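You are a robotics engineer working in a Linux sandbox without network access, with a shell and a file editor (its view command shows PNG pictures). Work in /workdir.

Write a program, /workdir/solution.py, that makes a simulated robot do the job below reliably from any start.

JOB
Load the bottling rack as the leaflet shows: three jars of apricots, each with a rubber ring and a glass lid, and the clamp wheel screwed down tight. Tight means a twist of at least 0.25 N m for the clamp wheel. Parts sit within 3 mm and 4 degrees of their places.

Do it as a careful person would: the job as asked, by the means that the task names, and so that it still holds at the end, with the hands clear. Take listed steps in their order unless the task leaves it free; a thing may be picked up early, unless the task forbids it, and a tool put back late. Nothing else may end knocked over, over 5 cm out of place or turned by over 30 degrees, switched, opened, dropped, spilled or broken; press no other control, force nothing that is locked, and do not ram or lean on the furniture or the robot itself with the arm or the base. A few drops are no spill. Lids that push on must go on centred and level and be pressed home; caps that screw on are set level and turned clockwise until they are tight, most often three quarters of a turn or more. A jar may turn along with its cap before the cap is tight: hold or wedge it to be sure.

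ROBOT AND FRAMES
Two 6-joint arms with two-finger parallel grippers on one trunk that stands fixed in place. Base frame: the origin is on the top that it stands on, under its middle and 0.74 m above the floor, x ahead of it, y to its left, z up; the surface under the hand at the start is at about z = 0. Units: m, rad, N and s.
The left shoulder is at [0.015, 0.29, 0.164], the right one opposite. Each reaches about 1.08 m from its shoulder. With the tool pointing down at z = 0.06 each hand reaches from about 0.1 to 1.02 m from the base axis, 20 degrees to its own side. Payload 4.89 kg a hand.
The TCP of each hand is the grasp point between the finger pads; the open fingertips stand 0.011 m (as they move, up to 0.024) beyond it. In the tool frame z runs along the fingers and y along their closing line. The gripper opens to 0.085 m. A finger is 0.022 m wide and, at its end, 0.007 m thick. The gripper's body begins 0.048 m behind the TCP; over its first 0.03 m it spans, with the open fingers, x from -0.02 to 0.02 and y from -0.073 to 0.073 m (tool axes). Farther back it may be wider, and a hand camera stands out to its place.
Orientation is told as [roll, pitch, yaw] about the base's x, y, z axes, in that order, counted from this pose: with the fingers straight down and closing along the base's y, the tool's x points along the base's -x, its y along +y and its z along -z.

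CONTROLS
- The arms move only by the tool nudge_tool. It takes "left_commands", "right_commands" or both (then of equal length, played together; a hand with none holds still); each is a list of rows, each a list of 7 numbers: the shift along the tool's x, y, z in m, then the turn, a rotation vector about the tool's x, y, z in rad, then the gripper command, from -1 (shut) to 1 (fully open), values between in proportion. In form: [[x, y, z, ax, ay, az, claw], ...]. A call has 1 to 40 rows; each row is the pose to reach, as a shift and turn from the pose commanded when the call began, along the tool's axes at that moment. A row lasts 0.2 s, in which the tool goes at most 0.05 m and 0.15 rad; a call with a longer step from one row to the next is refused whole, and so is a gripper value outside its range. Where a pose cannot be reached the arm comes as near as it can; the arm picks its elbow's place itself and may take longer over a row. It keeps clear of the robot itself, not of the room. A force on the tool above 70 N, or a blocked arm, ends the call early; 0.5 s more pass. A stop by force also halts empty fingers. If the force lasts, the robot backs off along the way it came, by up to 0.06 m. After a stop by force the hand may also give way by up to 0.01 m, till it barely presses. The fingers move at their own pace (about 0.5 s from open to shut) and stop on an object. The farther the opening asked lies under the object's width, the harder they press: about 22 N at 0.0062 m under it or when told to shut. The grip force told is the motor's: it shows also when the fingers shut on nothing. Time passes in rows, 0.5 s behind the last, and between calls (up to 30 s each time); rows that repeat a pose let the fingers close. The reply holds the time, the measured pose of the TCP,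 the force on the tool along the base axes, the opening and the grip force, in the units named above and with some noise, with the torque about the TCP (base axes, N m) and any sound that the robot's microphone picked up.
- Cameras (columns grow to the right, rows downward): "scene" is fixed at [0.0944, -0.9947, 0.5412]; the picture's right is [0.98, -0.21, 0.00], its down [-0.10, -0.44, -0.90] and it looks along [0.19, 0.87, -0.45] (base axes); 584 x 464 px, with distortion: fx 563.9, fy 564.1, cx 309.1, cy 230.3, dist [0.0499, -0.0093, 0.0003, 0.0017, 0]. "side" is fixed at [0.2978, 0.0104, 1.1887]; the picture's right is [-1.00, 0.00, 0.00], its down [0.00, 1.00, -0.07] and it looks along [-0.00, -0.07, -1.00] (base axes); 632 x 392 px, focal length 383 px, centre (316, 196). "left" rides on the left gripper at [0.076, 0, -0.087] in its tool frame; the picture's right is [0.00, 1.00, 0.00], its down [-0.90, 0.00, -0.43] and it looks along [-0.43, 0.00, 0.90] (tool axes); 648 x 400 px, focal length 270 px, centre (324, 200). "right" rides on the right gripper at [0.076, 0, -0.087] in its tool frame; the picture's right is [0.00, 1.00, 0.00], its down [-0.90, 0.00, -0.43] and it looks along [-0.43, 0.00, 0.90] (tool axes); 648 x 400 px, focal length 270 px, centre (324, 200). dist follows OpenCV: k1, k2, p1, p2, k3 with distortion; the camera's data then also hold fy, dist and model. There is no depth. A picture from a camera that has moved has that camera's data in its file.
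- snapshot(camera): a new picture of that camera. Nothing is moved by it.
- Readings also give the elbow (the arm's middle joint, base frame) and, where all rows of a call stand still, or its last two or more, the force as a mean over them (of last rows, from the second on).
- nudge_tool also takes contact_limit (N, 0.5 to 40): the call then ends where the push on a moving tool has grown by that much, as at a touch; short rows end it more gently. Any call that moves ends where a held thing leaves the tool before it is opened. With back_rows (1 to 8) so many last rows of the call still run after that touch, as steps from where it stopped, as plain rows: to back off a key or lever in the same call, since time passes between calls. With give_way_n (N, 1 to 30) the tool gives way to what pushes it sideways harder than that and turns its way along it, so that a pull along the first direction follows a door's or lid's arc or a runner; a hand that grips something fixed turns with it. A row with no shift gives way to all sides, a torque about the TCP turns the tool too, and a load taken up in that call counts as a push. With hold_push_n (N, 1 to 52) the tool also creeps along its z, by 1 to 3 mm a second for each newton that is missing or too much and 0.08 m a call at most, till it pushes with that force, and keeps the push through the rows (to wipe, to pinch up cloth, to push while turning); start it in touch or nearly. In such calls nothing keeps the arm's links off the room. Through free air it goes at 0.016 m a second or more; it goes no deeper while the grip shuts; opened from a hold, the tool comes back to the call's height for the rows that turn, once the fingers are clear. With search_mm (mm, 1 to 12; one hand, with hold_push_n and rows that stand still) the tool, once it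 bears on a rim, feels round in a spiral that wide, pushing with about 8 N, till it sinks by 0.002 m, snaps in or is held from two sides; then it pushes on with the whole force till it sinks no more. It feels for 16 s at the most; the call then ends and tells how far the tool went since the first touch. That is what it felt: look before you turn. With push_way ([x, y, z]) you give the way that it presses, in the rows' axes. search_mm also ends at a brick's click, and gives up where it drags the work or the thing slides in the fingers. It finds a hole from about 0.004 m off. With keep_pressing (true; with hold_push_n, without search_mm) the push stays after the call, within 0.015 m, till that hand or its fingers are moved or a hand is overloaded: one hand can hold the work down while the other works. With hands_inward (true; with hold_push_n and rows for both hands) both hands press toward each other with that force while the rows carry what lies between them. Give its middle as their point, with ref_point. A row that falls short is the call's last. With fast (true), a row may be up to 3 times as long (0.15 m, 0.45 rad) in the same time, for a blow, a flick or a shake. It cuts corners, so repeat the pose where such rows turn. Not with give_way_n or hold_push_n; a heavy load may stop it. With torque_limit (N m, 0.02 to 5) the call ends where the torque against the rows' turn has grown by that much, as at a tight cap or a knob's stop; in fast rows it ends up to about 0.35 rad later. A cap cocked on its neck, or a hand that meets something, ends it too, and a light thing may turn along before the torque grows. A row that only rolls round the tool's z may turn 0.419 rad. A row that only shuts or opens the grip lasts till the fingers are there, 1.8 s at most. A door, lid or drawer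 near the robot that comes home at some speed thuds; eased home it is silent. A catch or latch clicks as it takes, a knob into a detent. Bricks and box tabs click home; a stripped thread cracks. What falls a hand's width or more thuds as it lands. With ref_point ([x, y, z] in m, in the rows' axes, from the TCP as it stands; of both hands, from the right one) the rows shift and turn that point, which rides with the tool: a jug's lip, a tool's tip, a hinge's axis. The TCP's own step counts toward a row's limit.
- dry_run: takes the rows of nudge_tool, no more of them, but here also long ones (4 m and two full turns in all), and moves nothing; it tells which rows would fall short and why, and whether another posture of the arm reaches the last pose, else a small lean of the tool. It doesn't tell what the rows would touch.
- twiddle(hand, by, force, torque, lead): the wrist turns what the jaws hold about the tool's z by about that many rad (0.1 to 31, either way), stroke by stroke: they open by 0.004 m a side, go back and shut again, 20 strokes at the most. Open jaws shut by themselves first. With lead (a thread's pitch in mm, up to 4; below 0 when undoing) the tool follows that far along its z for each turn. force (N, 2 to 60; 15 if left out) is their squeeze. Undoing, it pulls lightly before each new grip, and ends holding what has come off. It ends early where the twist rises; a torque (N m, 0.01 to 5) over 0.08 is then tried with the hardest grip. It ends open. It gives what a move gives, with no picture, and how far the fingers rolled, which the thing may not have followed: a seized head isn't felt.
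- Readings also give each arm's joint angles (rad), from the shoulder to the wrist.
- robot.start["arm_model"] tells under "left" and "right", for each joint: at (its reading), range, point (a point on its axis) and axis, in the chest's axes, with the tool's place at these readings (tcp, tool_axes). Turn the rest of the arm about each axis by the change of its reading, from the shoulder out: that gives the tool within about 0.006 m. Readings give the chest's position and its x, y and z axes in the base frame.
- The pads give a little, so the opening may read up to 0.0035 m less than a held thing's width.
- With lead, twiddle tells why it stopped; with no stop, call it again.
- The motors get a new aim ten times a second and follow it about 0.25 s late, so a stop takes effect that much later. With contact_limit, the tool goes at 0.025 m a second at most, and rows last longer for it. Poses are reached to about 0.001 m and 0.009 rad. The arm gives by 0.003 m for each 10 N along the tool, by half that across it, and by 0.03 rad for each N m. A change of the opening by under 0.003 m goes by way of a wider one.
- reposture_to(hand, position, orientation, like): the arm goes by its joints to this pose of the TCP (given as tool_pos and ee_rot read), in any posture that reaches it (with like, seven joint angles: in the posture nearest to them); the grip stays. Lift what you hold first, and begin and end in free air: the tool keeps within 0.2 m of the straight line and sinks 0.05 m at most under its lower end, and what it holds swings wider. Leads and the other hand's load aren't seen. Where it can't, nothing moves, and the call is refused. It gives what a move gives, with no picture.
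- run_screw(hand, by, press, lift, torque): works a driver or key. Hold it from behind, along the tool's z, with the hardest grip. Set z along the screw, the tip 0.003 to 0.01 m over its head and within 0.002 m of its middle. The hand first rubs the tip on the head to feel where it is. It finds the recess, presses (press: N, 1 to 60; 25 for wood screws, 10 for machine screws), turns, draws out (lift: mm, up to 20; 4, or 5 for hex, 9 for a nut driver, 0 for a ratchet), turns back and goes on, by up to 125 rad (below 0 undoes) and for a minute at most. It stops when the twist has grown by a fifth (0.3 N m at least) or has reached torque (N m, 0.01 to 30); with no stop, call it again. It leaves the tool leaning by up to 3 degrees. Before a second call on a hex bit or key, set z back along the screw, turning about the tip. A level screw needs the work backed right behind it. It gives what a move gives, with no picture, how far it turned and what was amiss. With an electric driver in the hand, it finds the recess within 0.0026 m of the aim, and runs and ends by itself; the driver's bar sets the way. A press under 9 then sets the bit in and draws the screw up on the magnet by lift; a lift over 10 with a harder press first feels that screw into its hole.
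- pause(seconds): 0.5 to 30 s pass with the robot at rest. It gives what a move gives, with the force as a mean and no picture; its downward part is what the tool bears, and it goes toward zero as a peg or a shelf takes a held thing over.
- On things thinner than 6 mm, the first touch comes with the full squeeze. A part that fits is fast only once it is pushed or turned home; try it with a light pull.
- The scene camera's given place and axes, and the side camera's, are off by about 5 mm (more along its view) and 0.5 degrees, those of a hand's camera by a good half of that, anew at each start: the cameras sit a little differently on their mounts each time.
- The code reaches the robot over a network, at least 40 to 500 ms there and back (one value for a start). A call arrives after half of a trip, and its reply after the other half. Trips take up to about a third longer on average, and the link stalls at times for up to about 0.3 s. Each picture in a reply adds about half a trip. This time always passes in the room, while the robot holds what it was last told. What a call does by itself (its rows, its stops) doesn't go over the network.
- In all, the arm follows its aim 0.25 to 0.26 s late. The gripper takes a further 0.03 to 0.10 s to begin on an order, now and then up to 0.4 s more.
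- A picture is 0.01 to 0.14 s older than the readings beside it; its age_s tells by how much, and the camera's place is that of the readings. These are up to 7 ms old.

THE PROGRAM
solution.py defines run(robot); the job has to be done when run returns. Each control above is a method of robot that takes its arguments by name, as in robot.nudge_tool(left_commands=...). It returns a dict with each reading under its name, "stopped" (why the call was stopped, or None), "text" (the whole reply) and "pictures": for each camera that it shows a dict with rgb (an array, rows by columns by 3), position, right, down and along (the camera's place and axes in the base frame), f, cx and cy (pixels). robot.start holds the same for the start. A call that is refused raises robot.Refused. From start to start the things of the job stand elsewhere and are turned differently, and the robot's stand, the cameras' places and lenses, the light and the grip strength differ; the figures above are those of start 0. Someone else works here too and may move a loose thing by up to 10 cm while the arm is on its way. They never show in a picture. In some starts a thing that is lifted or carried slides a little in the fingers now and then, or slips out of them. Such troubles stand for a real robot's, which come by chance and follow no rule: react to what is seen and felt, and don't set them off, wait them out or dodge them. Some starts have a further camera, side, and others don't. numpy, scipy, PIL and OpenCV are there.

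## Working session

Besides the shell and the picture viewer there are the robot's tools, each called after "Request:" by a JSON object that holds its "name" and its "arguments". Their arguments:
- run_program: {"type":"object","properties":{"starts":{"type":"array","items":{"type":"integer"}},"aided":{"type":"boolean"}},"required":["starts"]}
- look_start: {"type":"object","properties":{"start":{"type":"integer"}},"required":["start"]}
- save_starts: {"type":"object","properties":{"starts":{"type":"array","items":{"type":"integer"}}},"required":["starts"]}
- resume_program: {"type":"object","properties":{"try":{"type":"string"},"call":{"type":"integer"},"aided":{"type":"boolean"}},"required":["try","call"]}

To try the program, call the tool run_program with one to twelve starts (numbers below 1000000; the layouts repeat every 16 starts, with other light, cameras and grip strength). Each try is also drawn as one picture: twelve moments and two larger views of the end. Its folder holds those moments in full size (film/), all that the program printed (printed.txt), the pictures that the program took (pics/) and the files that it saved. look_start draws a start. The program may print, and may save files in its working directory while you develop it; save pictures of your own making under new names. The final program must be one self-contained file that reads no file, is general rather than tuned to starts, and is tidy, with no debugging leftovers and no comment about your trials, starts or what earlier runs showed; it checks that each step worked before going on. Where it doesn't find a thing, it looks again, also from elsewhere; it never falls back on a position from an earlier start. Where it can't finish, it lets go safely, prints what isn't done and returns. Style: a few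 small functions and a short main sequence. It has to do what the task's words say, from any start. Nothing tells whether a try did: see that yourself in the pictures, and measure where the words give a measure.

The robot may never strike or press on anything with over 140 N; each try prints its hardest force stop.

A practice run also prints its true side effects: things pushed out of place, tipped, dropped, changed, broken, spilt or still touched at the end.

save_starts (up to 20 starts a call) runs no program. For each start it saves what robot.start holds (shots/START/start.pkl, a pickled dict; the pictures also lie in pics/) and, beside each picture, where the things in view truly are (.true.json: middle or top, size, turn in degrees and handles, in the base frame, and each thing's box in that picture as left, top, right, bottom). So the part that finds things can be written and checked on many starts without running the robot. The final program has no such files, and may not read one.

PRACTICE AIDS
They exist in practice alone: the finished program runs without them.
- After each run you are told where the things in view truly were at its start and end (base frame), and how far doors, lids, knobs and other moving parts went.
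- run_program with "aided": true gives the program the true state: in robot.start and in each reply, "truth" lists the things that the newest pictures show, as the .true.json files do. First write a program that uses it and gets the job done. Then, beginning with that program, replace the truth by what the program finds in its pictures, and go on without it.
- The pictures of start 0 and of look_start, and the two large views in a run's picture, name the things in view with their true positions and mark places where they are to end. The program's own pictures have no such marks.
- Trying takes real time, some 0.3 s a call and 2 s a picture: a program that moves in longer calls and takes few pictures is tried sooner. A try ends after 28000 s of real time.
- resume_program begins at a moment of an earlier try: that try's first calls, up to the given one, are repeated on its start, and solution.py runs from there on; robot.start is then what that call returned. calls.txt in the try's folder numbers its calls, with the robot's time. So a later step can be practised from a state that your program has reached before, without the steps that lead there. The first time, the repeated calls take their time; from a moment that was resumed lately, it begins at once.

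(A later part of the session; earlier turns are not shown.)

```bash
cd /workdir; sed -n 1,560p solution.py
```

```text
"""Load the bottling rack: three jars, three rubber rings, three glass lids, then the clamp wheel.

Parts are found with the hand cameras, which are first calibrated on the stand. One arm works at a time
while the other waits out of the way. Poses are 4 x 4 matrices in the base frame; a part's pose is that
of the middle of its underside.
"""
from itertools import product

import cv2
import numpy as np
from scipy.ndimage import map_coordinates
from scipy.optimize import least_squares
from scipy.spatial.transform import Rotation

# Sizes of the parts (m).
RADIUS = {"stand": 0.09, "jar": 0.027, "ring": 0.027, "lid": 0.027, "wheel": 0.059}
HEIGHT = {"stand": 0.006, "jar": 0.068, "ring": 0.003, "lid": 0.014, "wheel": 0.036}
SOCKET_CIRCLE, SOCKET_BORE, SOCKET_RIM, SOCKET_TOP = 0.052, 0.028, 0.031, 0.02
REST_TOP, RAIL_TOP = 0.007, 0.0175  # The ring rest's plate, and the rail on it that the rings lie on.
ROD_TOP, THREAD = 0.099, 0.00125


# ---------------------------------------------------------------- geometry

def wrap(angle):
    return (angle + np.pi) % (2 * np.pi) - np.pi


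def unit(angle):
    return np.stack([np.cos(angle), np.sin(angle), 0.0 * angle], axis=-1)


def frame(position, turn=(0, 0, 0)):
    pose = np.eye(4)
    pose[:3, :3], pose[:3, 3] = Rotation.from_rotvec(turn).as_matrix(), position
    return pose


def turn_of(pose):
    return Rotation.from_matrix(pose[:3, :3]).as_rotvec()


def carry(pose, points):
    return points @ pose[:3, :3].T + pose[:3, 3]


def between(a, b, share):
    step = np.linalg.inv(a) @ b
    return a @ frame(share * step[:3, 3], share * turn_of(step))


def raised(pose, height):
    return frame([0, 0, height]) @ pose


def backed(pose, distance):
    return pose @ frame([0, 0, -distance])


def turned(pose, angle):
    return pose @ frame([0, 0, 0], [0, 0, angle])


def moved_to(pose, other):
    """The pose shifted level to where the other one is."""
    return frame((other - pose)[:3, 3] * [1, 1, 0]) @ pose


def apart(a, b):
    """Level distance between two poses."""
    return np.linalg.norm(a[:2, 3] - b[:2, 3])


def tilt(pose):
    return np.arccos(np.clip(pose[2, 2], -1, 1))


def tool_pose(position, yaw, pitch=0.0, roll=0.0):
    return frame(position, Rotation.from_euler("xyz", [roll, pitch, yaw]).as_rotvec()) @ np.diag([-1, 1, -1, 1])


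def yaw_pitch(tool):
    return Rotation.from_matrix(tool[:3, :3] * [-1, 1, -1]).as_euler("xyz")[:0:-1]


def fingertip(opening):
    """How far the fingertips stand beyond the TCP; they swing forward as they close."""
    return 0.0545 * np.sqrt(1 - ((opening - 0.0098) / 0.114) ** 2) - 0.03


def socket_of(stand, index):
    return turned(stand, index * 2 * np.pi / 3) @ frame([SOCKET_CIRCLE, 0, 0])


# ---------------------------------------------------------------- vision

GRID = 0.002
# Per kind: the height at which it is sought, the band of radii that it fills, a band that it leaves bare,
# and the least share of bare table around it.
TEMPLATE = {"stand": (0.005, (0.078, 0.087), (0.094, 0.102), 0.45),
            "ring": (0.019, (0.0222, 0.0255), (0.031, 0.036), 0.2),
            "lid": (0.007, (0, 0.025), (0.034, 0.042), 0.5),
            "wheel": (0.003, (0.048, 0.057), (0.063, 0.071), 0.5)}
# Per kind: its round walls as radius, lower edge, upper edge, and 1 for an outer wall or -1 for that of a hole.
WALLS = {"stand": [(0.09, 0.003, 0.006, 1)],
         "jar": [(0.0271, 0.0605, 0.0605, 1), (0.0271, 0.001, 0.001, 1), (0.02, 0.068, 0.068, 1)],
         "lid": [(0.0266, 0.0015, 0.013, 1)],
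         "ring": [(0.027, 0, 0.003, 1), (0.021, 0, 0.003, -1)],
         "wheel": [(0.0588, 0.0005, 0.003, 1), (0.0442, 0.0015, 0.003, -1)]}
# How far a fit may move a part: along its x, y and z, and about them.
LEVEL, TURNING = [0.005, 0.005, 0, 0, 0, 0], [0.005, 0.005, 0, 0, 0, 0.03]
SLIDING, TILTING = [0, 0, 0.005, 0, 0, 0], [0, 0, 0.005, 0.03, 0.1, 0]
# How a jar or a ring may lie after a fall, on its side or leaning, and how far a fit may move it from there.
FALLEN = {"jar": (frame([-0.034, 0, 0.027], [0, np.pi / 2, 0]), [0.0005, 0.005, 0.005, 0.15, 0.02, 0]),
          "ring": (frame([0, 0, 0], [0, 0.2, 0]), [0.005, 0.005, 0.005, 0.15, 0.15, 0])}


def ramp(values, low, high):
    return np.clip((values - low) / (high - low), 0, 1)


class View:
    """A hand camera's picture, with its colours taken relative to the table's grey."""

    def __init__(self, picture, tool, mount, opening):
        self.tool, self.pose, self.shape = tool, tool @ mount, picture["rgb"].shape[:2]
        self.focal, self.centre = picture["f"], np.array([picture["cx"], picture["cy"]]) - 0.5
        self.clear = self.beside_fingers(opening)
        smooth = cv2.GaussianBlur(picture["rgb"].astype(np.float32), (0, 0), 0.7)
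        r, g, b = np.log(smooth + 8).transpose(2, 0, 1)
        light, warm, green = (r + g + b) / 3, r - b, g - (r + b) / 2
        plain = (abs(warm) < 0.3) & (abs(green) < 0.06) & (light > 4.2) & self.clear
        self.table = self.table_top(light, warm, green, plain)
        grey = self.table if self.table.any() else self.clear
        self.warm, self.green = warm - np.median(warm[grey]), green - np.median(green[grey])
        self.rgb = smooth / np.median(smooth[grey], axis=0)
        shade = (abs(self.warm) < 0.2) & (abs(self.green) < 0.04) & (self.rgb.mean(axis=2) < 0.85) & self.clear
        self.ground = self.table | shade

    def project(self, points):
        local = (points - self.pose[:3, 3]) @ self.pose[:3, :3]
        return local[..., :2] / np.maximum(local[..., 2:], 0.001) * self.focal + self.centre

    def beside_fingers(self, opening):
        """The pixels that the gripper doesn't cover."""
        tip, half = fingertip(opening), opening / 2
        boxes = [(0.012, half, half + 0.009, tip, tip - 0.04), (0.009, half, half + 0.018, tip - 0.012, tip - 0.04),
                 (0.016, half - 0.002, half + 0.03, tip - 0.04, -0.06), (0.02, 0.04, 0.075, tip - 0.042, -0.07),
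                 (0.02, 0, 0.05, -0.058, -0.07)]
        hidden = [self.mask(carry(self.tool, np.array(list(product((-x, x), (side * inner, side * outer), ends)))))
                  for x, inner, outer, *ends in boxes for side in (-1, 1)]
        return cv2.dilate(np.any(hidden, axis=0).astype(np.uint8), np.ones((7, 7))) == 0

    def at_height(self, pixel, height):
        """The point at this height that a pixel shows."""
        ray = self.pose[:3, :3] @ np.append((pixel - self.centre) / self.focal, 1)
        return self.pose[:3, 3] + ray * (height - self.pose[2, 3]) / min(ray[2], -0.01)

    def mask(self, points):
        hull = cv2.convexHull(self.project(points).astype(np.int32))
        return cv2.fillConvexPoly(np.zeros(self.shape, np.uint8), hull, 1) > 0

    def silhouette(self, pose, radius, height):
        rims = [radius * unit(np.arange(24) * np.pi / 12) + [0, 0, z] for z in (0, height)]
        return self.mask(carry(pose, np.concatenate(rims)))

    def hide(self, pose, radius, height):
        self.clear &= ~self.silhouette(pose, radius, height)

    @staticmethod
    def table_top(light, warm, green, plain):
        """The largest grey patch without sharp edges, which leaves out the leaflet and the floor."""
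        steps = [cv2.morphologyEx(cv2.blur(channel, (3, 3)), cv2.MORPH_GRADIENT, np.ones((5, 5)))
                 for channel in (light, warm, green)]
        smooth = plain & (steps[0] < 0.09) & (steps[1] < 0.09) & (steps[2] < 0.04)
        _, labels = cv2.connectedComponents(cv2.erode(smooth.astype(np.uint8), np.ones((3, 3))), connectivity=4)
        return (labels > 0) & (labels == 1 + np.bincount(labels.ravel(), minlength=2)[1:].argmax())

    def shows_table(self, pose):
        """Whether bare table is seen at this place."""
        pixels = self.project(carry(pose, 0.01 * unit(np.arange(6.0))))
        return self.sample(self.table, pixels).min() > 0.5

    def likeness(self, kind):
        """From 0 to 1, how much each pixel has the colour of this kind of part."""
        warm, green = self.warm, self.green
        if kind == "stand":
            return ramp(-warm, 0.04, 0.16) * ramp(-green, -0.04, -0.02)
        if kind == "jar":
            return ramp(warm, 0.5, 0.8) * ramp(green, -0.12, -0.06)
        if kind == "ring":
            return ramp(-green, 0.03, 0.15)
        if kind == "lid":
            return ramp(green, 0.02, 0.05) * ramp(-abs(warm), -0.2, -0.12)
        return ramp(green, 0.01, 0.03) * ramp(warm, 0.06, 0.13) * ramp(-warm, -0.6, -0.45)

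    def contrast(self, kind):
        """A picture that rises across the outline of this kind of part, going inward."""
        if kind == "stand":
            return -self.rgb.mean(axis=2)
        if kind == "ring":
            return self.rgb @ np.float32([1, -2, 1])
        if kind == "wheel":
            return ramp(self.warm + 3 * self.green, -0.1, 0.6)
        return ramp(self.green, -0.01, 0.07)

    @staticmethod
    def sample(image, pixels):
        return map_coordinates(image.astype(np.float32), [pixels[..., 1], pixels[..., 0]], order=1)


def band_mean(image, band):
    """Around each point of a map of the table, the mean between two radii."""
    reach = int(band[1] / GRID) + 1
    radii = np.hypot(*np.mgrid[-reach:reach + 1, -reach:reach + 1]) * GRID
    kernel = ((radii >= band[0]) & (radii <= band[1])).astype(np.float32)
    return cv2.filter2D(image, -1, kernel / kernel.sum(), borderType=cv2.BORDER_CONSTANT)


def spot(view, kind):
    """Rough places of the parts of one kind that lie on the table, the likeliest first."""
    if kind == "jar":
        return spot_jars(view)
    height, filled, bare, least_ground = TEMPLATE[kind]
    x, y = np.mgrid[-0.15:0.7:GRID, -0.95:0.95:GRID]
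    pixels = view.project(np.dstack([x, y, np.full_like(x, height)])).astype(np.float32)
    clear, like, ground = (cv2.remap(image.astype(np.float32), pixels, None, cv2.INTER_LINEAR)
                          for image in (view.clear, view.likeness(kind) * view.clear, view.ground))
    seen, around = band_mean(clear, filled), (RADIUS[kind] + 0.02, RADIUS[kind] + 0.06)
    score = band_mean(like, filled) / (seen + 0.02) - band_mean(like, bare) / (band_mean(clear, bare) + 0.02)
    score *= ramp(seen, 0.3, 0.7) * (band_mean(ground, around) > least_ground * band_mean(clear, around))
    if kind == "wheel":
        score *= band_mean(like, (0.025, 0.04)) < 0.7
    found = []
    while score.max() > (0.7 if kind == "lid" else 0.55):
        peak = np.unravel_index(score.argmax(), score.shape)
        found.append(ring_at(view, [x[peak], y[peak], height]) if kind == "ring" else frame([x[peak], y[peak], 0]))
        score[np.hypot(x - x[peak], y - y[peak]) < 1.8 * RADIUS[kind]] = 0
    return found


def ring_at(view, middle):
    """A ring's pose: on the rail, with x along it, where there is wood around it, and else on the table."""
    angles = np.arange(72) * np.pi / 36
    wood = (view.warm > 0.25) & (view.likeness("jar") < 0.9) & view.clear
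    radii = np.linspace(0.038, 0.075, 6)[:, None, None]
    seen = view.sample(wood, view.project(middle + radii * unit(angles) - [0, 0, 0.01])).mean(axis=0)
    inside = view.sample(wood, view.project(middle + 0.01 * unit(angles))).mean()
    if inside < 0.3:
        return frame(view.at_height(view.project(np.array(middle)), HEIGHT["ring"] / 2) * [1, 1, 0])
    return frame([*middle[:2], RAIL_TOP], [0, 0, np.angle(seen @ np.exp(2j * angles)) / 2])


def spot_jars(view):
    """Orange patches that have the shape of a standing jar's contents and bare table around them."""
    orange = ((view.likeness("jar") > 0.3) & view.clear).astype(np.uint8)
    orange = cv2.morphologyEx(orange, cv2.MORPH_CLOSE, np.ones((3, 3)))
    _, labels, sizes, middles = cv2.connectedComponentsWithStats(orange)
    found = []
    for label in np.flatnonzero(sizes[1:, cv2.CC_STAT_AREA] > 200) + 1:
        pose = frame(view.at_height(middles[label], 0.035) * [1, 1, 0])
        patch, body = labels == label, view.silhouette(pose, 0.023, 0.055)
        around = view.silhouette(pose, 0.065, 0.055) & ~view.silhouette(pose, 0.04, 0.065) & view.clear
        if (patch & body).sum() > 0.6 * (patch | body).sum() and (view.table & around).sum() > 0.2 * around.sum() + 50:
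            found.append(pose)
    return found


def wall(eye, centre, radius, low, high, sense, count):
    """Outline of an upright round wall as seen from eye: points, and the ways along and out of it there."""
    out = unit(np.arange(count) * 2 * np.pi / count)
    points = centre + radius * out
    points[:, 2] = np.where(sense * ((eye - points) * out).sum(axis=1) > 0, low, high)
    return np.stack([points, np.cross([0, 0, 1], out), sense * out], axis=1)


def flanks(eye, radius, low, high):
    """The two straight sides in the outline of a tall round wall."""
    spread = np.arccos(radius / np.hypot(*eye[:2]))
    sides = unit(np.arctan2(eye[1], eye[0]) + np.array([-spread, spread]))
    return np.array([[radius * out + [0, 0, z], [0, 0, 1], out] for out in sides for z in np.linspace(low, high, 14)])


def outline(kind, pose, view):
    """The edges that a part shows in this view, in the part's own frame."""
    eye = carry(np.linalg.inv(pose), view.pose[:3, 3])
    edges = [wall(eye, np.zeros(3), *sizes, 144 if kind == "stand" else 72) for sizes in WALLS[kind]]
    if kind == "stand":
        edges += [wall(eye, socket_of(np.eye(4), index)[:3, 3], radius, SOCKET_TOP, SOCKET_TOP, sense, 36)
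                  for index in range(3) for radius, sense in ((SOCKET_RIM, -1), (SOCKET_BORE, 1))]
    if kind == "jar" and np.hypot(*eye[:2]) > RADIUS[kind] + 0.001:
        edges.append(flanks(eye, 0.0271, 0.001, 0.0605))
    edges = np.concatenate(edges)
    if kind == "jar":  # Its neck shows only where it stands out from its body.
        pixels = view.project(carry(pose, edges[:, 0])).astype(np.float32)
        hull = cv2.convexHull(pixels)
        edges = edges[[cv2.pointPolygonTest(hull, pixel.tolist(), True) < 0.2 for pixel in pixels]]
    return edges


def trace(view, kind, pose, reach):
    """Seek a part's edges within reach (pixels) of where this pose puts them.

    Gives the edge points that were found (part's frame), their pixels and normals, and how many were in sight.
    """
    points, along, out = outline(kind, pose, view).transpose(1, 0, 2)
    pixels, ahead, beyond = (view.project(carry(pose, points + 1e-4 * way)) for way in (0, along, out))
    normals = (ahead - pixels)[:, ::-1] * [1, -1]
    normals *= (np.sign(((beyond - pixels) * normals).sum(axis=1)) / np.linalg.norm(normals, axis=1))[:, None]
    steps = np.arange(-reach - 0.75, reach + 0.8, 0.25)
    probes = pixels[:, None] + normals[:, None] * steps[:, None]
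    in_sight = view.sample(view.clear, probes).min(axis=1) > 0.99
    profile = view.sample(view.contrast(kind), probes)
    fall = profile[:, :-6] - profile[:, 6:]
    best = fall[:, 1:-1].argmax(axis=1) + 1
    before, peak, after = (fall[np.arange(len(best)), best + k] for k in (-1, 0, 1))
    found = in_sight & (peak > (0.03 if kind == "stand" else 0.12)) & (peak >= before) & (peak >= after)
    offset = steps[best + 3] + 0.125 * (after - before) / np.maximum(2 * peak - before - after, 1e-6)
    return points[found], (pixels + normals * offset[:, None])[found], normals[found], in_sight.sum()


def misfit(view, pose, traced):
    """By how many pixels each traced edge point lies off where this pose puts it."""
    points, pixels, normals, _ = traced
    return ((view.project(carry(pose, points)) - pixels) * normals).sum(axis=1)


def agreement(view, pose, traced):
    """The share of the edges in sight that lie where this pose puts them."""
    return (abs(misfit(view, pose, traced)) < 1).sum() / max(traced[3], 40)


def nudged(pose, change):
    return pose @ frame(change[:3], change[3:])


def fit(view, kind, guess, slack, reaches=(8, 5, 3, 2, 2)):
    """Lay a part's outline on the picture; slack tells how far each of the six freedoms may be off.

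    Gives the pose and the share of the edges in sight that agree with it.
    """
    slack, change = np.array(slack), np.zeros(6)
    for reach in reaches:
        traced = trace(view, kind, nudged(guess, change * slack), reach)
        change = least_squares(lambda c: np.append(misfit(view, nudged(guess, c * slack), traced), 0.3 * c), change,
                               loss="cauchy", f_scale=reach / 5, max_nfev=15).x
    pose = nudged(guess, change * slack)
    return pose, agreement(view, pose, traced)


def fit_loose(view, kind, guess):
    """A loose part's pose: level and about where it is expected, unless it clearly lies otherwise."""
    found = fit(view, kind, guess, LEVEL)
    # The other ways that it may lie, each tried in so many directions: a little to one side, or fallen.
    ways = [(frame([0.009, 0, 0]), LEVEL, 6)] + ([(*FALLEN[kind], 18)] if kind in FALLEN else [])
    for change, slack, count in ways:
        if found[1] < 0.8:
            fits = [fit(view, kind, turned(guess, k * 2 * np.pi / count) @ change, slack) for k in range(count)]
            other = max(fits, key=lambda other: other[1])
            found = other if other[1] > max(found[1] + 0.15, 0.53) else found
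    return found


def fit_held(view, kind, guess):
    """A held part's pose; it may have slid down in the fingers, or tipped between them."""
    fits = [fit(view, kind, raised(guess, -slide), SLIDING) for slide in np.arange(0, HEIGHT[kind] / 3, 0.007)]
    slid = max(fits, key=lambda found: found[1])
    tipped = fit(view, kind, guess, TILTING) if kind in ("ring", "lid") else slid
    return tipped if tipped[1] > slid[1] + 0.2 else slid


def fit_stand(view, guess):
    """The empty stand's pose, with the way its sockets lie sought anew."""
    guess = fit(view, "stand", guess, LEVEL, (8, 4, 2))[0]
    tries = [turned(guess, angle) for angle in np.radians(np.arange(-60, 60, 2))]
    guess = max(tries, key=lambda pose: agreement(view, pose, trace(view, "stand", pose, 2)))
    return fit(view, "stand", guess, TURNING, (4, 3, 2, 2))[0]


def fit_mount(views, mount, stand):
    """How the camera sits on the hand, from views of the stand: mount, stand's pose, the worst view's agreement."""
    def place(x):
        for view in views:
            view.pose = view.tool @ nudged(mount, x[:6])
        return nudged(stand, [x[6], x[7], 0, 0, 0, x[8]])

    def errors(x):
        pose = place(x)
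        return np.concatenate([misfit(view, pose, t) for view, t in zip(views, traced)] + [50 * x[:6]])

    x, slack = np.zeros(9), [0.01, 0.01, 0.005, 0, 0, 0.02]
    traced = [trace(view, "stand", fit(view, "stand", stand, slack, (12, 8, 4, 2))[0], 2) for view in views]
    for _ in range(3):
        x = least_squares(errors, x, loss="soft_l1", f_scale=0.3, x_scale=0.001).x
        traced = [trace(view, "stand", place(x), 2) for view in views]
    pose = place(x)
    return nudged(mount, x[:6]), pose, min(agreement(view, pose, t) for view, t in zip(views, traced))


# ---------------------------------------------------------------- motion

OPEN = 0.085
WRIST, WRIST_OFFSET = 0.242, 0.133  # How far the wrist lies behind the TCP, and beside the plane of the arm.
NEAREST, FARTHEST, MOST_TWIST = 0.275, 0.88, 2.6  # The wrist's range from the arm's base, and in its last joint.
LOW, HIGH = 0.17, 0.34  # Heights of the TCP that clear the parts, and the leaflet.


class Arm:
    """One arm with its gripper and camera; aim is the pose that it was last told."""

    def __init__(self, robot, name):
        self.robot, self.name, self.reply = robot, name, robot.start
        self.side = 1 if name == "left" else -1
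        self.base = np.add(robot.start["chest position"], robot.start["arm_model"][name]["point"][0])
        self.aim, self.opening, self.parked = self.pose, OPEN, False
        picture = robot.start["pictures"][name]
        camera = frame(picture["position"])
        camera[:3, :3] = np.transpose([picture["right"], picture["down"], picture["along"]])
        self.mount = np.linalg.inv(self.pose) @ camera

    def read(self, what):
        return self.reply[f"{self.name}_{what}"]

    @property
    def pose(self):
        roll, pitch, yaw = self.read("ee_rot")
        return tool_pose(self.read("tool_pos"), yaw, pitch, roll)

    def look(self):
        picture = self.robot.snapshot(camera=self.name)["pictures"][self.name]
        return View(picture, self.pose, self.mount, self.read("grip_width"))

    def polar(self, pose):
        """A pose as the arm has it: the wrist's distance and bearing from its base, height, twist and pitch."""
        x, y, _ = backed(pose, WRIST)[:3, 3] - self.base
        distance, bearing = np.hypot(x, y), np.arctan2(y, x)
        yaw, pitch = yaw_pitch(pose)
        return np.array([distance, bearing, pose[2, 3], wrap(yaw - self.heading(distance, bearing)), pitch])

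    def heading(self, distance, bearing):
        """The way that the upper arm points, for a place of the wrist."""
        return bearing + self.side * np.arcsin(min(1.0, WRIST_OFFSET / distance))

    def from_polar(self, distance, bearing, height, twist, pitch):
        wrist = tool_pose(self.base + distance * unit(bearing), self.heading(distance, bearing) + twist, pitch)
        pose = backed(wrist, -WRIST)
        pose[2, 3] = height
        return pose

    def within_reach(self, pose):
        distance, *others = self.polar(pose)
        return self.from_polar(np.clip(distance, NEAREST + 0.01, FARTHEST), *others)

    def shoulder(self, pose):
        """Points along the middle of the shoulder's housing, when the tool is at this pose."""
        return self.base + np.outer([0, 0.07, 0.14], unit(self.heading(*self.polar(pose)[:2]) - self.side * np.pi / 2))

    def route(self, goal):
        """Up, across and down to the goal; straight, but round the arm's own base and without winding the wrist."""
        start, end = self.polar(self.pose), self.polar(goal)
        start[2], end[2] = max(start[2], LOW), max(end[2], LOW)
        way = np.linspace(start, end, 2 + int(max(abs(end - start)[[1, 3]]) / 0.25))
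        spread = min(abs(end[1] - start[1]) / 2, 1.2)
        way[:, 0] = np.maximum(way[:, 0] * np.cos(spread) / np.cos(np.linspace(-spread, spread, len(way))), 0.36)
        return [self.from_polar(*point) for point in (start, *way, end)] + [goal]

    def commands(self, poses):
        """Rows count from the commanded pose, but along the axes that the tool really has."""
        axes, turn, rows = self.pose[:3, :3], np.zeros(3), []
        for pose in poses:
            short = turn_of(axes.T @ pose[:3, :3] @ self.aim[:3, :3].T @ axes)
            long = short * (1 - 2 * np.pi / (np.linalg.norm(short) + 1e-9))
            turn = short if np.linalg.norm(short - turn) <= np.linalg.norm(long - turn) else long
            rows.append([*((pose - self.aim)[:3, 3] @ axes).tolist(), *turn.tolist(), 2 * self.opening / OPEN - 1])
        return {f"{self.name}_commands": rows}

    def reaches(self, poses):
        return "every row is in reach" in self.robot.dry_run(**self.commands(poses))

    def move(self, poses, step=0.04, **options):
        """Go through the poses; tells whether the arm got to the last one without being stopped."""
        rows = []
        for start, goal in zip([self.aim] + poses, poses):
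            change = np.linalg.inv(start) @ goal
            count = 1 + int(max(np.linalg.norm(change[:3, 3]) / step, np.linalg.norm(turn_of(change)) / 0.14))
            rows += [between(start, goal, (k + 1) / count) for k in range(count)]
        for first in range(0, len(rows), 20):
            part = rows[first:first + 20]
            self.reply = self.robot.nudge_tool(**self.commands(part + part[-1:]), **options)
            miss = np.linalg.norm((self.pose - part[-1])[:3, 3])
            if self.reply["stopped"] or miss > 0.008:
                self.aim = self.pose
                return False
            # A small miss is mostly the arm's scatter; a larger one shows where the commanded pose really lies.
            self.aim = between(part[-1], self.pose, min(0.3 + 250 * miss, 0.9))
        return True

    def settle(self, goal):
        """Go to a pose nearby and mend what the arm is off by, unless it touches something."""
        for _ in range(4):
            if not self.move([goal], contact_limit=4) or apart(self.pose, goal) < 0.0005:
                break

    def grip(self, opening):
        self.opening = opening
        self.move([self.aim, self.aim])
        return self.read("grip_width")

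    def travel(self, goal):
        self.parked = False
        return self.move(self.route(goal))

    def park(self):
        if not self.parked:
            self.parked = self.travel(self.from_polar(0.4, self.side * 2.4, HIGH, -self.side * 1.5, 0))


def hand_points(opening):
    """Points on the fingers, the gripper's body, the wrist and the camera, in the tool frame."""
    half = opening / 2
    slabs = [(fingertip(opening), 0.011, half + 0.007), (0, 0.011, half + 0.012), (-0.02, 0.016, half + 0.028)]
    points = [[x, y, z] for z, width, outer in slabs for x in (-width, 0, width) for y in (-outer, -half, half, outer)]
    points += product((-0.02, 0.02), np.linspace(-0.073, 0.073, 13), (-0.048, -0.063, -0.078))
    points += [0.045 * unit(a) + [0, 0, z] for z in np.arange(-0.085, -0.3, -0.03) for a in np.arange(12) * np.pi / 6]
    points += product((0.055, 0.08, 0.105), (-0.025, 0, 0.025), (-0.072, -0.11))
    return np.array(points)


def clearance(points, posts):
    """The least gap between points and upright posts, each given as x, y, radius and height."""
    beside = np.linalg.norm(points[:, None, :2] - posts[:, :2], axis=2) - posts[:, 2]
    return np.maximum(beside, points[:, None, 2] - posts[:, 3]).min()


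# ---------------------------------------------------------------- what is where

COUNT = {"jar": 3, "ring": 3, "lid": 3, "wheel": 1}
SEAT = {"jar": 0.006, "ring": 0.066, "lid": 0.069, "wheel": 0.0877}  # Height of a part's foot once it is set down.
TABLE = 0.68, 0.83  # How far the table goes ahead and to either side.
# Hand poses to look from, as x, y, yaw and pitch for the left arm; the right arm mirrors them.
LOOKOUTS = ([(0.45, 0.1, 0, 0.25), (0.26, 0.08, 0, 0.3)],
            [(0.48, 0.45, 0, 0.2), (0.34, 0.45, 0, 0.55), (0.17, 0.7, 1.2, 0.55)])
NOWHERE = frame([9, 9, 0])


class Stuck(Exception):
    """The job can't be carried on."""


class Scene:
    """The arms, the stand, the loose parts, the places on the ring rest and how high each socket is filled."""

    def __init__(self, robot):
        self.arms = [Arm(robot, "left"), Arm(robot, "right")]
        self.stand, self.loose, self.rail, self.filled = None, [], [], [SOCKET_TOP] * 3
        self.barred = []  # Tool poses that the arms didn't get to after all.

    def parts(self, kind):
        return [pose for other, pose in self.loose if other == kind]
```

```bash
cd /workdir; sed -n 560,1099p solution.py
```

```text
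    def forget(self, pose):
        self.loose = [(kind, other) for kind, other in self.loose if apart(pose, other) > 0.035]

    def bars(self, tool):
        return any(apart(tool, other) < 0.01 and np.allclose(tool, other, atol=0.4) for other in self.barred)

    def make_room(self, arm):
        """Send the other arm out of the way."""
        for other in self.arms:
            if other is not arm:
                other.park()

    def note_stand(self, view):
        """Take the stand's rough place from a picture, where it wasn't known or has been moved."""
        for pose in spot(view, "stand")[:1]:
            if self.stand is None:
                self.stand = pose
            elif 0.01 < apart(pose, self.stand) < 0.15:
                self.stand = moved_to(self.stand, pose)

    def note_part(self, kind, pose):
        """Keep a part that was spotted on the table, on the ring rest or on the edge of the stand's plate."""
        from_rod = np.inf if self.stand is None else apart(pose, self.stand)
        if from_rod < 0.06 or pose[0, 3] > TABLE[0] or abs(pose[1, 3]) > TABLE[1]:
            return
        if from_rod < RADIUS["stand"] + 0.012:
            x, y = (pose - self.stand)[:2, 3]
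            pose = frame([*pose[:2, 3], HEIGHT["stand"]], [0, 0, np.arctan2(y, x)])
        elif pose[2, 3] > 0:
            self.rail = [other for other in self.rail if apart(pose, other) > 0.04] + [pose]
        self.forget(pose)
        self.loose.append((kind, pose))

    def note(self, view):
        """Bring what is known up to date with a picture taken by an empty hand."""
        if max(self.filled) == SOCKET_TOP:
            self.note_stand(view)
        for index, top in enumerate(self.filled):
            if top > SOCKET_TOP:
                view.hide(socket_of(self.stand, index), SOCKET_RIM, top)
        self.loose = [(kind, pose) for kind, pose in self.loose if not view.shows_table(pose)]
        for kind in COUNT:
            for pose in spot(view, kind):
                self.note_part(kind, pose)

    def seat(self, kind, index):
        """Where a part is to be set down: over one of the sockets, or on the rod."""
        return raised(self.stand if kind == "wheel" else socket_of(self.stand, index), SEAT[kind])

    def posts(self, place=NOWHERE):
        """Upright posts that stand for everything but the part at this place."""
        things = [(pose, RADIUS[kind], pose[2, 3] + HEIGHT[kind]) for kind, pose in self.loose if kind != "wheel"]
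        for pose in self.parts("wheel"):
            things += [(pose, RADIUS["wheel"], 0.004), (pose, 0.02, HEIGHT["wheel"])]
        for k, top in enumerate(self.filled):
            things += [(socket_of(self.stand, k), *size) for size in ((SOCKET_RIM, SOCKET_TOP), (RADIUS["jar"], top))]
        things += [(self.stand, 0.005, ROD_TOP)]
        things = [thing for thing in things if apart(thing[0], place) > 0.025] + [(np.eye(4), 0.07, 1)]
        if place[2, 3] < HEIGHT["stand"] / 2:
            things += [(self.stand, RADIUS["stand"], HEIGHT["stand"])]
        for pose in self.rail:
            things += [(pose, 0.045, REST_TOP)]
            things += [(pose @ frame([x, 0, 0]), 0.009, RAIL_TOP) for x in (-0.04, -0.025, 0.025, 0.04)]
        things += [(frame(arm.base), radius, top) for arm in self.arms for radius, top in ((0.075, 0.1), (0.06, 0.24))]
        return np.array([[*pose[:2, 3], radius, top] for pose, radius, top in things])


def survey(scene, satisfied):
    """Look over the table from one place after another, until what is wanted has been seen."""
    for lookouts in LOOKOUTS:
        for arm in sorted(scene.arms, key=lambda arm: arm.parked):
            for x, y, yaw, pitch in lookouts:
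                if satisfied():
                    return True
                scene.make_room(arm)
                goal = tool_pose([x, arm.side * y, 0.34], arm.side * yaw, pitch)
                if arm.reaches(arm.route(goal)):
                    arm.travel(goal)
                    scene.note(arm.look())
    return satisfied()


def calibrate(scene, arm):
    """Learn how this arm's camera sits, and just where the stand is, by viewing the stand from four sides."""
    for _ in range(4):
        scene.make_room(arm)
        heading, views = arm.heading(*arm.polar(tool_pose(scene.stand[:3, 3], 0))[:2]), []
        for twist, height, pitch in ((0, 0.24, 0.44), (-1.5, 0.14, 0), (0, 0.15, -0.3), (1.5, 0.14, 0)):
            position = scene.stand[:3, 3] + (0.02 + 0.2 * pitch) * unit(heading + twist) + [0, 0, height]
            goal = arm.within_reach(tool_pose(position, heading + twist, pitch))
            if arm.reaches(arm.route(goal)):
                arm.travel(goal)
                views.append(arm.look())
                scene.note(views[-1])
        if len(views) >= 3:
            mount, stand, agreed = fit_mount(views, arm.mount, fit_stand(views[-1], scene.stand))
            if agreed > 0.5:
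                arm.mount, scene.stand = mount, stand
                return
    raise Stuck(f"the {arm.name} camera gives no clear view of the stand")


# ---------------------------------------------------------------- planning

WIDTH = {"jar": 0.054, "ring": 0.054, "lid": 0.054, "wheel": 0.036}
GRIP = {"jar": 0, "ring": 0.049, "lid": 0.04, "wheel": 0}  # The opening asked for, to hold a part.
TIPS = {"jar": 0.026, "ring": -0.0035, "lid": 0.003, "wheel": 0.018}  # Height of the fingertips over the part's foot.
SPARE = 0.016  # Extra opening around a part.
OVERHEAD, ABOVE = 0.115, 0.127  # A height that clears everything on the table, and one to measure a part from.
PITCHES = (0, 0.2, 0.35, 0.5, 0.65, 0.8, 0.95)  # How far the hand may lean to get at a part.


def grasp_of(kind, part, pitch):
    """The tool's pose in the frame of a part that it holds, leaning about the line between the fingers."""
    floor = REST_TOP + 0.0035 - part[2, 3] if part[2, 3] > REST_TOP else -0.001 if kind == "ring" else 0.0005
    lowest = floor + 0.011 * abs(np.sin(pitch))
    shift = -0.006 if kind == "ring" and lowest > 0 else 0  # Then only a corner of each pad gets down to the ring.
    return backed(tool_pose([shift, 0, max(TIPS[kind], lowest)], 0, pitch), fingertip(WIDTH[kind]))


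def options(scene, arm, kind, place, grasp):
    """The tool poses, as (cost, pose), in which this arm has room to hold a part at this place."""
    posts, found = scene.posts(place), []
    points = np.concatenate([hand_points(WIDTH[kind]), hand_points(WIDTH[kind] + SPARE)])
    for yaw in np.arange(24) * np.pi / 12:
        tool = turned(place, yaw) @ grasp
        distance, _, height, twist, pitch = arm.polar(tool)
        forearm = height + WRIST * np.cos(pitch) + 0.1 * np.sin(pitch) * np.cos(twist)  # Height of its lower end.
        if NEAREST < distance < FARTHEST and abs(twist) < MOST_TWIST and forearm > 0.14:
            shoulder = np.linalg.norm((arm.shoulder(tool) - place[:3, 3])[:, :2], axis=1).min() - 0.085 - RADIUS[kind]
            gap = min(clearance(carry(tool, points), posts), shoulder)
            if gap > 0.003 and not scene.bars(tool):
                found.append((0.15 * abs(twist) + 40 * max(0, 0.02 - gap) + 0.5 * distance + 0.2 * arm.parked, tool))
    return found


def first_in_reach(scene, choices):
    """Of (cost, arm, tool pose, ...) the cheapest that its arm can really get to, without the cost."""
    for _, arm, tool, *more in sorted(choices, key=lambda choice: choice[0])[:16]:
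        scene.make_room(arm)
        if arm.reaches(arm.route(tool)):
            return arm, tool, *more
    return None


def plan_grip(scene, kind, part, pitch):
    """Arm and tool pose to hold one given part with the hand at this pitch."""
    return first_in_reach(scene, [(cost, arm, tool) for arm in scene.arms
                                  for cost, tool in options(scene, arm, kind, part, grasp_of(kind, part, pitch))])


def plan_pick(scene, kind, index):
    """Arm, tool pose and grasp for a loose part: upright where possible, and best with the seat in that arm's reach."""
    for pitch in PITCHES:
        choices = []
        for arm, part in product(scene.arms, scene.parts(kind)):
            grasp = grasp_of(kind, part, pitch)
            onward = min((cost for cost, _ in options(scene, arm, kind, scene.seat(kind, index), grasp)), default=5)
            choices += [(cost + onward, arm, tool, grasp) for cost, tool in options(scene, arm, kind, part, grasp)]
        plan = first_in_reach(scene, choices)
        if plan:
            return plan
    return None


# ---------------------------------------------------------------- handling

# How high over its seat a part stands when it bears on the rim, and from how high it is let down with care.
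RIM = {"jar": 0.014, "ring": 0.008, "lid": 0.005, "wheel": 0.011}
HOVER = {"jar": 0.027, "ring": 0.012, "lid": 0.012, "wheel": 0.024}
TIGHT = 0.25  # The least twist for the wheel (N m).


def holds(arm, kind):
    """Whether the fingers are told to grip this kind of part, and stand as far apart as it is wide."""
    return arm.opening == GRIP[kind] and abs(arm.read("grip_width") - WIDTH[kind]) < 0.0025


def lifted(tool, height):
    """The tool pose raised so that its TCP is at this height."""
    return raised(tool, max(0, height - tool[2, 3]))


def close_on(arm, kind):
    """Grip a part, closing by small steps: the fingertips swing forward, and may meet what it lies on."""
    for spare in (0.012, 0.008, 0.004, 0):
        arm.grip(WIDTH[kind] + spare)
    arm.grip(GRIP[kind])


def let_go(arm, kind):
    """Open just enough, and rise clear of the part."""
    arm.grip(WIDTH[kind] + SPARE)
    arm.move([raised(arm.aim, 0.02), lifted(raised(arm.aim, 0.06), ABOVE)], step=0.02)
    arm.grip(OPEN)


def put_down(arm):
    """Go straight down until the held part bears."""
    arm.move([raised(arm.aim, -arm.aim[2, 3])], step=0.004, contact_limit=4)


def look_around(scene, arm):
    """Rise, and see what lies where now."""
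    arm.move([lifted(arm.aim, 0.25)])
    scene.note(arm.look())


def sight(scene, arm, kind, expected):
    """Measure a loose part from just above. Gives its pose and how well its outline agrees."""
    view = arm.look()
    scene.forget(expected)
    scene.note(view)
    guess = min(scene.parts(kind), key=lambda pose: apart(pose, expected), default=NOWHERE)
    return fit_loose(view, kind, moved_to(expected, guess) if apart(guess, expected) < 0.025 else expected)


def seize(scene, arm, kind, part, tool):
    """Go down around a part and, if it still lies there, grip it. Tells whether it is held."""
    arm.opening = WIDTH[kind] + SPARE
    arm.settle(lifted(tool, ABOVE))
    if not arm.move([tool], step=0.005, contact_limit=4):
        scene.barred.append(tool)
        return False
    arm.settle(tool)
    again, agreed = fit(arm.look(), kind, part, LEVEL)
    if agreed > 0.3 and apart(again, part) < 0.003:
        close_on(arm, kind)
    return holds(arm, kind)


def lift_off(scene, arm, kind, part, tool):
    """Raise the gripped part, drawing it away from an arm's base that it stands close to. Gives the grasp."""
    scene.forget(part)
    held = np.linalg.inv(arm.pose) @ part
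    held[1, 3] = 0
    away = min(((part[:3, 3] - other.base) * [1, 1, 0] for other in scene.arms), key=np.linalg.norm)
    away *= max(0, (0.115 + RADIUS[kind]) / np.linalg.norm(away) - 1)
    arm.move([raised(tool, 0.004), frame(away) @ raised(tool, 0.03)], step=0.01)
    return np.linalg.inv(held)


def take(scene, kind, arm, tool, grasp):
    """Grip a loose part and lift it. Gives the arm and its grasp, or None where the part wasn't as expected."""
    arm.opening = OPEN
    arm.travel(lifted(tool, ABOVE))
    part, agreed = sight(scene, arm, kind, tool @ np.linalg.inv(grasp))
    if tilt(part) > 0.01:
        set_right(scene, kind, part)
        return None
    tool = part @ grasp
    if agreed < 0.35 or clearance(carry(tool, hand_points(WIDTH[kind] + SPARE)), scene.posts(part)) < 0.001:
        return None
    if seize(scene, arm, kind, part, tool):
        return arm, lift_off(scene, arm, kind, part, tool)
    let_go(arm, kind)
    scene.note(arm.look())
    return None


def pick(scene, kind, index):
    """Take the handiest part of a kind; where none is known, look for them anew and give None."""
    plan = plan_pick(scene, kind, index)
    if plan:
        return take(scene, kind, *plan)
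    scene.loose = [(other, pose) for other, pose in scene.loose if other != kind]
    if not any(survey(scene, lambda: plan_pick(scene, kind, index)) for _ in range(2)):
        raise Stuck(f"no {kind} is to be seen where a hand can get at it")
    return None


def find_seat(scene, view, kind, index):
    """Where the part has to go, measured on what it is to sit on; None where that isn't seen."""
    stand, agreed = fit(view, "stand", scene.stand, TURNING if kind == "jar" else LEVEL)
    if agreed > 0.25:
        scene.stand = between(scene.stand, stand, agreed if apart(stand, scene.stand) < 0.003 else 1)
    if kind in ("jar", "wheel"):  # The wheel hides most of the stand.
        return scene.seat(kind, index) if agreed > 0.25 or kind == "wheel" else None
    under = "jar" if kind == "ring" else "ring"
    pose, agreed = fit(view, under, scene.seat(under, index), LEVEL)
    return moved_to(scene.seat(kind, index), pose) if agreed > 0.4 else None


def lower(arm, kind, tool):
    """Bring the held part down until it bears, feeling for the way in if it stops short. Tells whether to let go."""
    arm.move([moved_to(arm.aim, tool), raised(tool, HOVER[kind] + 0.004)], step=0.02)
    arm.settle(raised(tool, HOVER[kind]))
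    borne = not arm.move([raised(tool, -0.012)], step=0.002, contact_limit=8 if kind == "jar" else 4)
    if kind == "ring" or not holds(arm, kind):  # A ring jams on the neck when it is moved about.
        return True
    if arm.pose[2, 3] - tool[2, 3] > RIM[kind] / 2:
        arm.move([arm.aim], hold_push_n=10, search_mm=3, push_way=(-arm.aim[2, :3]).tolist())
    return borne and (-0.003 if kind == "wheel" else -1) < arm.pose[2, 3] - tool[2, 3] < RIM[kind] / 2


def bring(scene, arm, kind, index, grasp):
    """Carry the held part to where the camera sees its seat past it. Gives the hand's yaw, or None on a loss."""
    seat = scene.seat(kind, index)
    plan = holds(arm, kind) and first_in_reach(scene, [(cost + 0.2 * tool[:3, 0] @ seat[:3, 0], arm, tool)
                                                       for cost, tool in options(scene, arm, kind, seat, grasp)])
    if not plan:
        return None
    yaw, pitch = yaw_pitch(plan[1])
    aside = frame((0.045 + 0.05 * pitch) * unit(yaw) + [0, 0, OVERHEAD + 0.005 - SEAT[kind]])
    if not arm.travel(arm.within_reach(aside @ plan[1])):
        arm.grip(GRIP[kind])
    return yaw if holds(arm, kind) else None


def place(scene, arm, kind, index, grasp):
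    """Set the held part down on its seat, measuring both first. Gives the seat, or None where that didn't work."""
    for _ in range(3):
        yaw = bring(scene, arm, kind, index, grasp)
        if yaw is None:
            return None
        view = arm.look()
        held, agreed = fit_held(view, kind, arm.pose @ np.linalg.inv(grasp))
        if agreed > 0.3:
            grasp = np.linalg.inv(held) @ arm.pose
        elif kind in ("ring", "lid"):
            return None
        view.hide(held, RADIUS[kind] + 0.003, WALLS[kind][0][2])
        seat = find_seat(scene, view, kind, index)
        if seat is not None and lower(arm, kind, frame(seat[:3, 3], [0, 0, yaw]) @ grasp):
            return seat
        arm.move([raised(arm.aim, 0.02)], step=0.005)
        arm.move([lifted(arm.aim, 0.25)])
        scene.note_stand(arm.look())
    if kind == "lid" and holds(arm, kind):  # One that has slipped before may be upside down.
        turn_over(scene, arm, grasp)
    return None


def astride(arm, place, yaw, opening):
    """The upright tool pose that has a fingertip on either side of this place."""
    poses = [backed(tool_pose(place[:3, 3], yaw + turn), fingertip(opening)) for turn in (0, np.pi)]
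    return min(poses, key=lambda pose: abs(arm.polar(pose)[3]) + abs(arm.polar(pose) - arm.polar(arm.aim))[3])


def feel_top(arm, top, yaw):
    """Press both fingertips on a part's rim; gives how much higher they bear than they should."""
    tool, arm.opening = astride(arm, top, yaw, 0.046), 0.046
    arm.move([raised(tool, 0.045), raised(tool, 0.03)], step=0.02)
    arm.settle(raised(tool, 0.025))
    arm.move([raised(tool, -0.008)], step=0.002, contact_limit=6)
    excess = arm.pose[2, 3] - tool[2, 3]
    arm.move([raised(tool, 0.045)], step=0.02)
    return excess


def squeeze(arm, shoulder, yaw):
    """Close lightly on a jar's shoulder, which slides what lies on it into line with the jar."""
    tool, arm.opening = astride(arm, raised(shoulder, -0.006), yaw, WIDTH["jar"]), 0.08
    arm.move([raised(tool, 0.055)])
    if arm.move([tool], step=0.005, contact_limit=4):
        arm.settle(tool)
        arm.grip(WIDTH["jar"] - 0.001)
        arm.grip(0.08)
    arm.move([raised(tool, 0.055)], step=0.02)


def press_home(arm, kind, seat):
    """Press on a part that was set down, and squeeze it into line where it is cocked. Tells whether it is there."""
    shoulder, outward = raised(seat, SEAT["ring"] - SEAT[kind]), np.arctan2(seat[1, 0], seat[0, 0])
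    top = shoulder if kind == "jar" else raised(seat, HEIGHT[kind])
    cocked = kind == "ring"  # A ring is let go above its seat, and may have caught on the neck.
    for yaw in (yaw_pitch(arm.aim)[0], *(outward + slant for slant in (0.8, -0.8, 0, 0.8, -0.8))):
        if cocked:
            squeeze(arm, shoulder, yaw)
        excess = feel_top(arm, top, yaw)
        cocked = excess > 0.0015
        if not cocked:
            return excess > -0.002
    raise Stuck(f"a {kind} stays cocked")


def set_aside(scene, arm, kind, grasp):
    """Put a part that is still in the hand down on a free patch of table. Gives its place, or None on a loss."""
    choices, posts = [], scene.posts()
    for x, y in product(np.arange(0.2, 0.39, 0.045), np.arange(-0.6, 0.61, 0.05)):
        patch = frame([x, y, 0])
        room = clearance(patch[None, :3, 3] - [0, 0, 1], posts) - RADIUS[kind]
        if room > 0.025:
            choices += [(cost + 3 * abs(y) - 20 * min(room, 0.07), arm, tool)
                        for cost, tool in options(scene, arm, kind, patch, grasp) if backed(tool, WRIST)[0, 3] < 0.42]
    plan = first_in_reach(scene, choices)
    if plan and not arm.travel(lifted(plan[1], OVERHEAD)):
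        return None
    put_down(arm)
    scene.loose.append((kind, moved_to(np.eye(4), arm.pose @ np.linalg.inv(grasp))))
    return scene.loose[-1][1]


def lay_anew(scene, arm, kind, tool, deeper, pitch):
    """Grip a part by touch, at this tool pose or a little deeper, and set it aside with the hand at this pitch."""
    arm.opening = WIDTH[kind] + SPARE
    arm.travel(lifted(tool, OVERHEAD))
    arm.move([raised(tool, -deeper)], step=0.005, contact_limit=4)
    if arm.pose[2, 3] < tool[2, 3]:
        close_on(arm, kind)
    if holds(arm, kind):
        scene.forget(tool)
        arm.move([raised(tool, 0.03)], step=0.01)
        set_aside(scene, arm, kind, grasp_of(kind, np.eye(4), pitch))
    else:
        scene.barred.append(tool)
    let_go(arm, kind)
    look_around(scene, arm)


def set_right(scene, kind, part):
    """Take a part that lies on its side or leans on something by its level diameter, and set it down level.

    A jar is stood up by tipping the hand nearly level, which needs the hand's camera on the side of the neck.
    """
    axis, middle = part[:3, 2], carry(part, np.array([0, 0, HEIGHT[kind] / 2]))
    downhill = np.arctan2(axis[1], axis[0])
    above = frame([*(middle + 0.005 * unit(downhill))[:2], RAIL_TOP + 0.004], [0, 0, downhill])
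    tips = backed(tool_pose([0, 0, 0], 0), fingertip(WIDTH[kind]))
    plan = first_in_reach(scene, [(cost - 2 * tool[:3, 0] @ axis, arm, tool) for arm in scene.arms
                                  for cost, tool in options(scene, arm, kind, above, tips)
                                  if abs(tool[:3, 1] @ axis) < 0.05])
    if plan:
        arm, tool = plan
        pitch = 1.25 if tool[:3, 0] @ axis > 0.8 else 0
        lay_anew(scene, arm, kind, raised(tool, middle[2] - above[2, 3]), 0.005 + 0.005 * tilt(part), pitch)


def turn_over(scene, arm, grasp):
    """Set a held lid aside, grip it with the hand leaning one way, and lean the other way to tip it over its edge."""
    lid = set_aside(scene, arm, "lid", grasp)
    let_go(arm, "lid")
    plan = lid is not None and plan_grip(scene, "lid", lid, -0.65)
    if plan:
        lay_anew(scene, plan[0], "lid", plan[1], 0.005, 1.35)


def load(scene, kind, index):
    """Fetch one part and seat it, starting over where it was moved, missed or lost on the way."""
    for _ in range(10):
        hold = pick(scene, kind, index)
        if not hold:
            continue
        arm, grasp = hold
        seat = place(scene, arm, kind, index, grasp)
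        if seat is None and holds(arm, kind):
            set_aside(scene, arm, kind, grasp)
        let_go(arm, kind)
        if seat is not None and kind == "wheel":
            return
        if seat is not None and press_home(arm, kind, seat):
            scene.filled[index] = max(scene.filled[index], SEAT[kind] + HEIGHT[kind])
            return
        arm.opening = OPEN
        look_around(scene, arm)
    raise Stuck(f"no {kind} could be fetched and seated")


def turn_tight(arm):
    """Turn the wheel on in small steps until the twist is well over what is asked. Gives the twist reached."""
    arm.grip(0)
    twist = 0
    for _ in range(24):
        arm.move([turned(arm.aim, 0.05), turned(arm.aim, 0.05)])
        twist = max(twist, arm.read("ft_torque")[2])
        if twist > 0.42:
            break
    arm.grip(WIDTH["wheel"] + SPARE)
    return twist


def screw_down(arm, tool):
    """Spin the wheel down the rod by half turns until it is tight. Gives how far it went down, and the twist."""
    for half_turns in range(16):
        arm.reply = arm.robot.twiddle(hand=arm.name, by=np.pi, force=20, torque=TIGHT, lead=THREAD * 1000)
        arm.aim, risen = arm.pose, arm.reply["stopped"]
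        arm.move([raised(tool, arm.pose[2, 3] - tool[2, 3])])
        twist = turn_tight(arm) if risen else 0
        if twist > 1.2 * TIGHT:
            break
    return half_turns / 2 * THREAD, twist


def tighten(scene):
    """Screw the wheel down, and check that it is tight and has come all the way to the lids."""
    seat = scene.seat("wheel", 0)
    plan = plan_grip(scene, "wheel", seat, 0)
    if not plan:
        raise Stuck("the wheel is out of reach")
    arm, tool = plan
    arm.travel(lifted(tool, LOW))
    wheel, agreed = fit(arm.look(), "wheel", seat, LEVEL)
    tool, arm.opening = moved_to(tool, wheel if agreed > 0.2 else seat), WIDTH["wheel"] + SPARE
    arm.move([lifted(tool, LOW)])
    if not arm.move([tool], step=0.005, contact_limit=4):
        raise Stuck("the wheel's knob can't be got at")
    sunk, twist = screw_down(arm, tool)
    let_go(arm, "wheel")
    if twist < TIGHT or SEAT["wheel"] - sunk > SEAT["lid"] + HEIGHT["lid"] + 0.002:
        raise Stuck("the wheel didn't come down tight on the lids")
    print(f"The rack is loaded, and the wheel is tight at {twist:.2f} N m.")


# ---------------------------------------------------------------- the job

def prepare(scene):
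    """Find the stand and the parts, and calibrate both hand cameras."""
    for arm in scene.arms:
        arm.move([lifted(arm.aim, HIGH)])
    survey(scene, lambda: scene.stand is not None and all(len(scene.parts(kind)) >= COUNT[kind] for kind in COUNT))
    if scene.stand is None:
        raise Stuck("the stand is nowhere to be seen")
    for arm in sorted(scene.arms, key=lambda arm: arm.parked):
        calibrate(scene, arm)


def withdraw(arm):
    """Set down whatever is still held, and lift the hand clear."""
    if any(holds(arm, kind) for kind in COUNT):
        put_down(arm)
        arm.grip(OPEN)
    arm.move([lifted(arm.aim, HIGH)])


def run(robot):
    """All the jars, then the rings, the lids and the wheel, as the leaflet has them."""
    scene = Scene(robot)
    steps = [(kind, index) for kind, count in COUNT.items() for index in range(count)]
    try:
        prepare(scene)
        while steps:
            load(scene, *steps[0])
            steps.pop(0)
        tighten(scene)
    except (Stuck, robot.Refused) as reason:
        undone = [f"{kind} {index + 1}" for kind, index in steps] + ["tightening the wheel"]
        print(f"Stopped: {reason}. Not done: {', '.join(undone)}.")
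    for arm in scene.arms:
        withdraw(arm)
```

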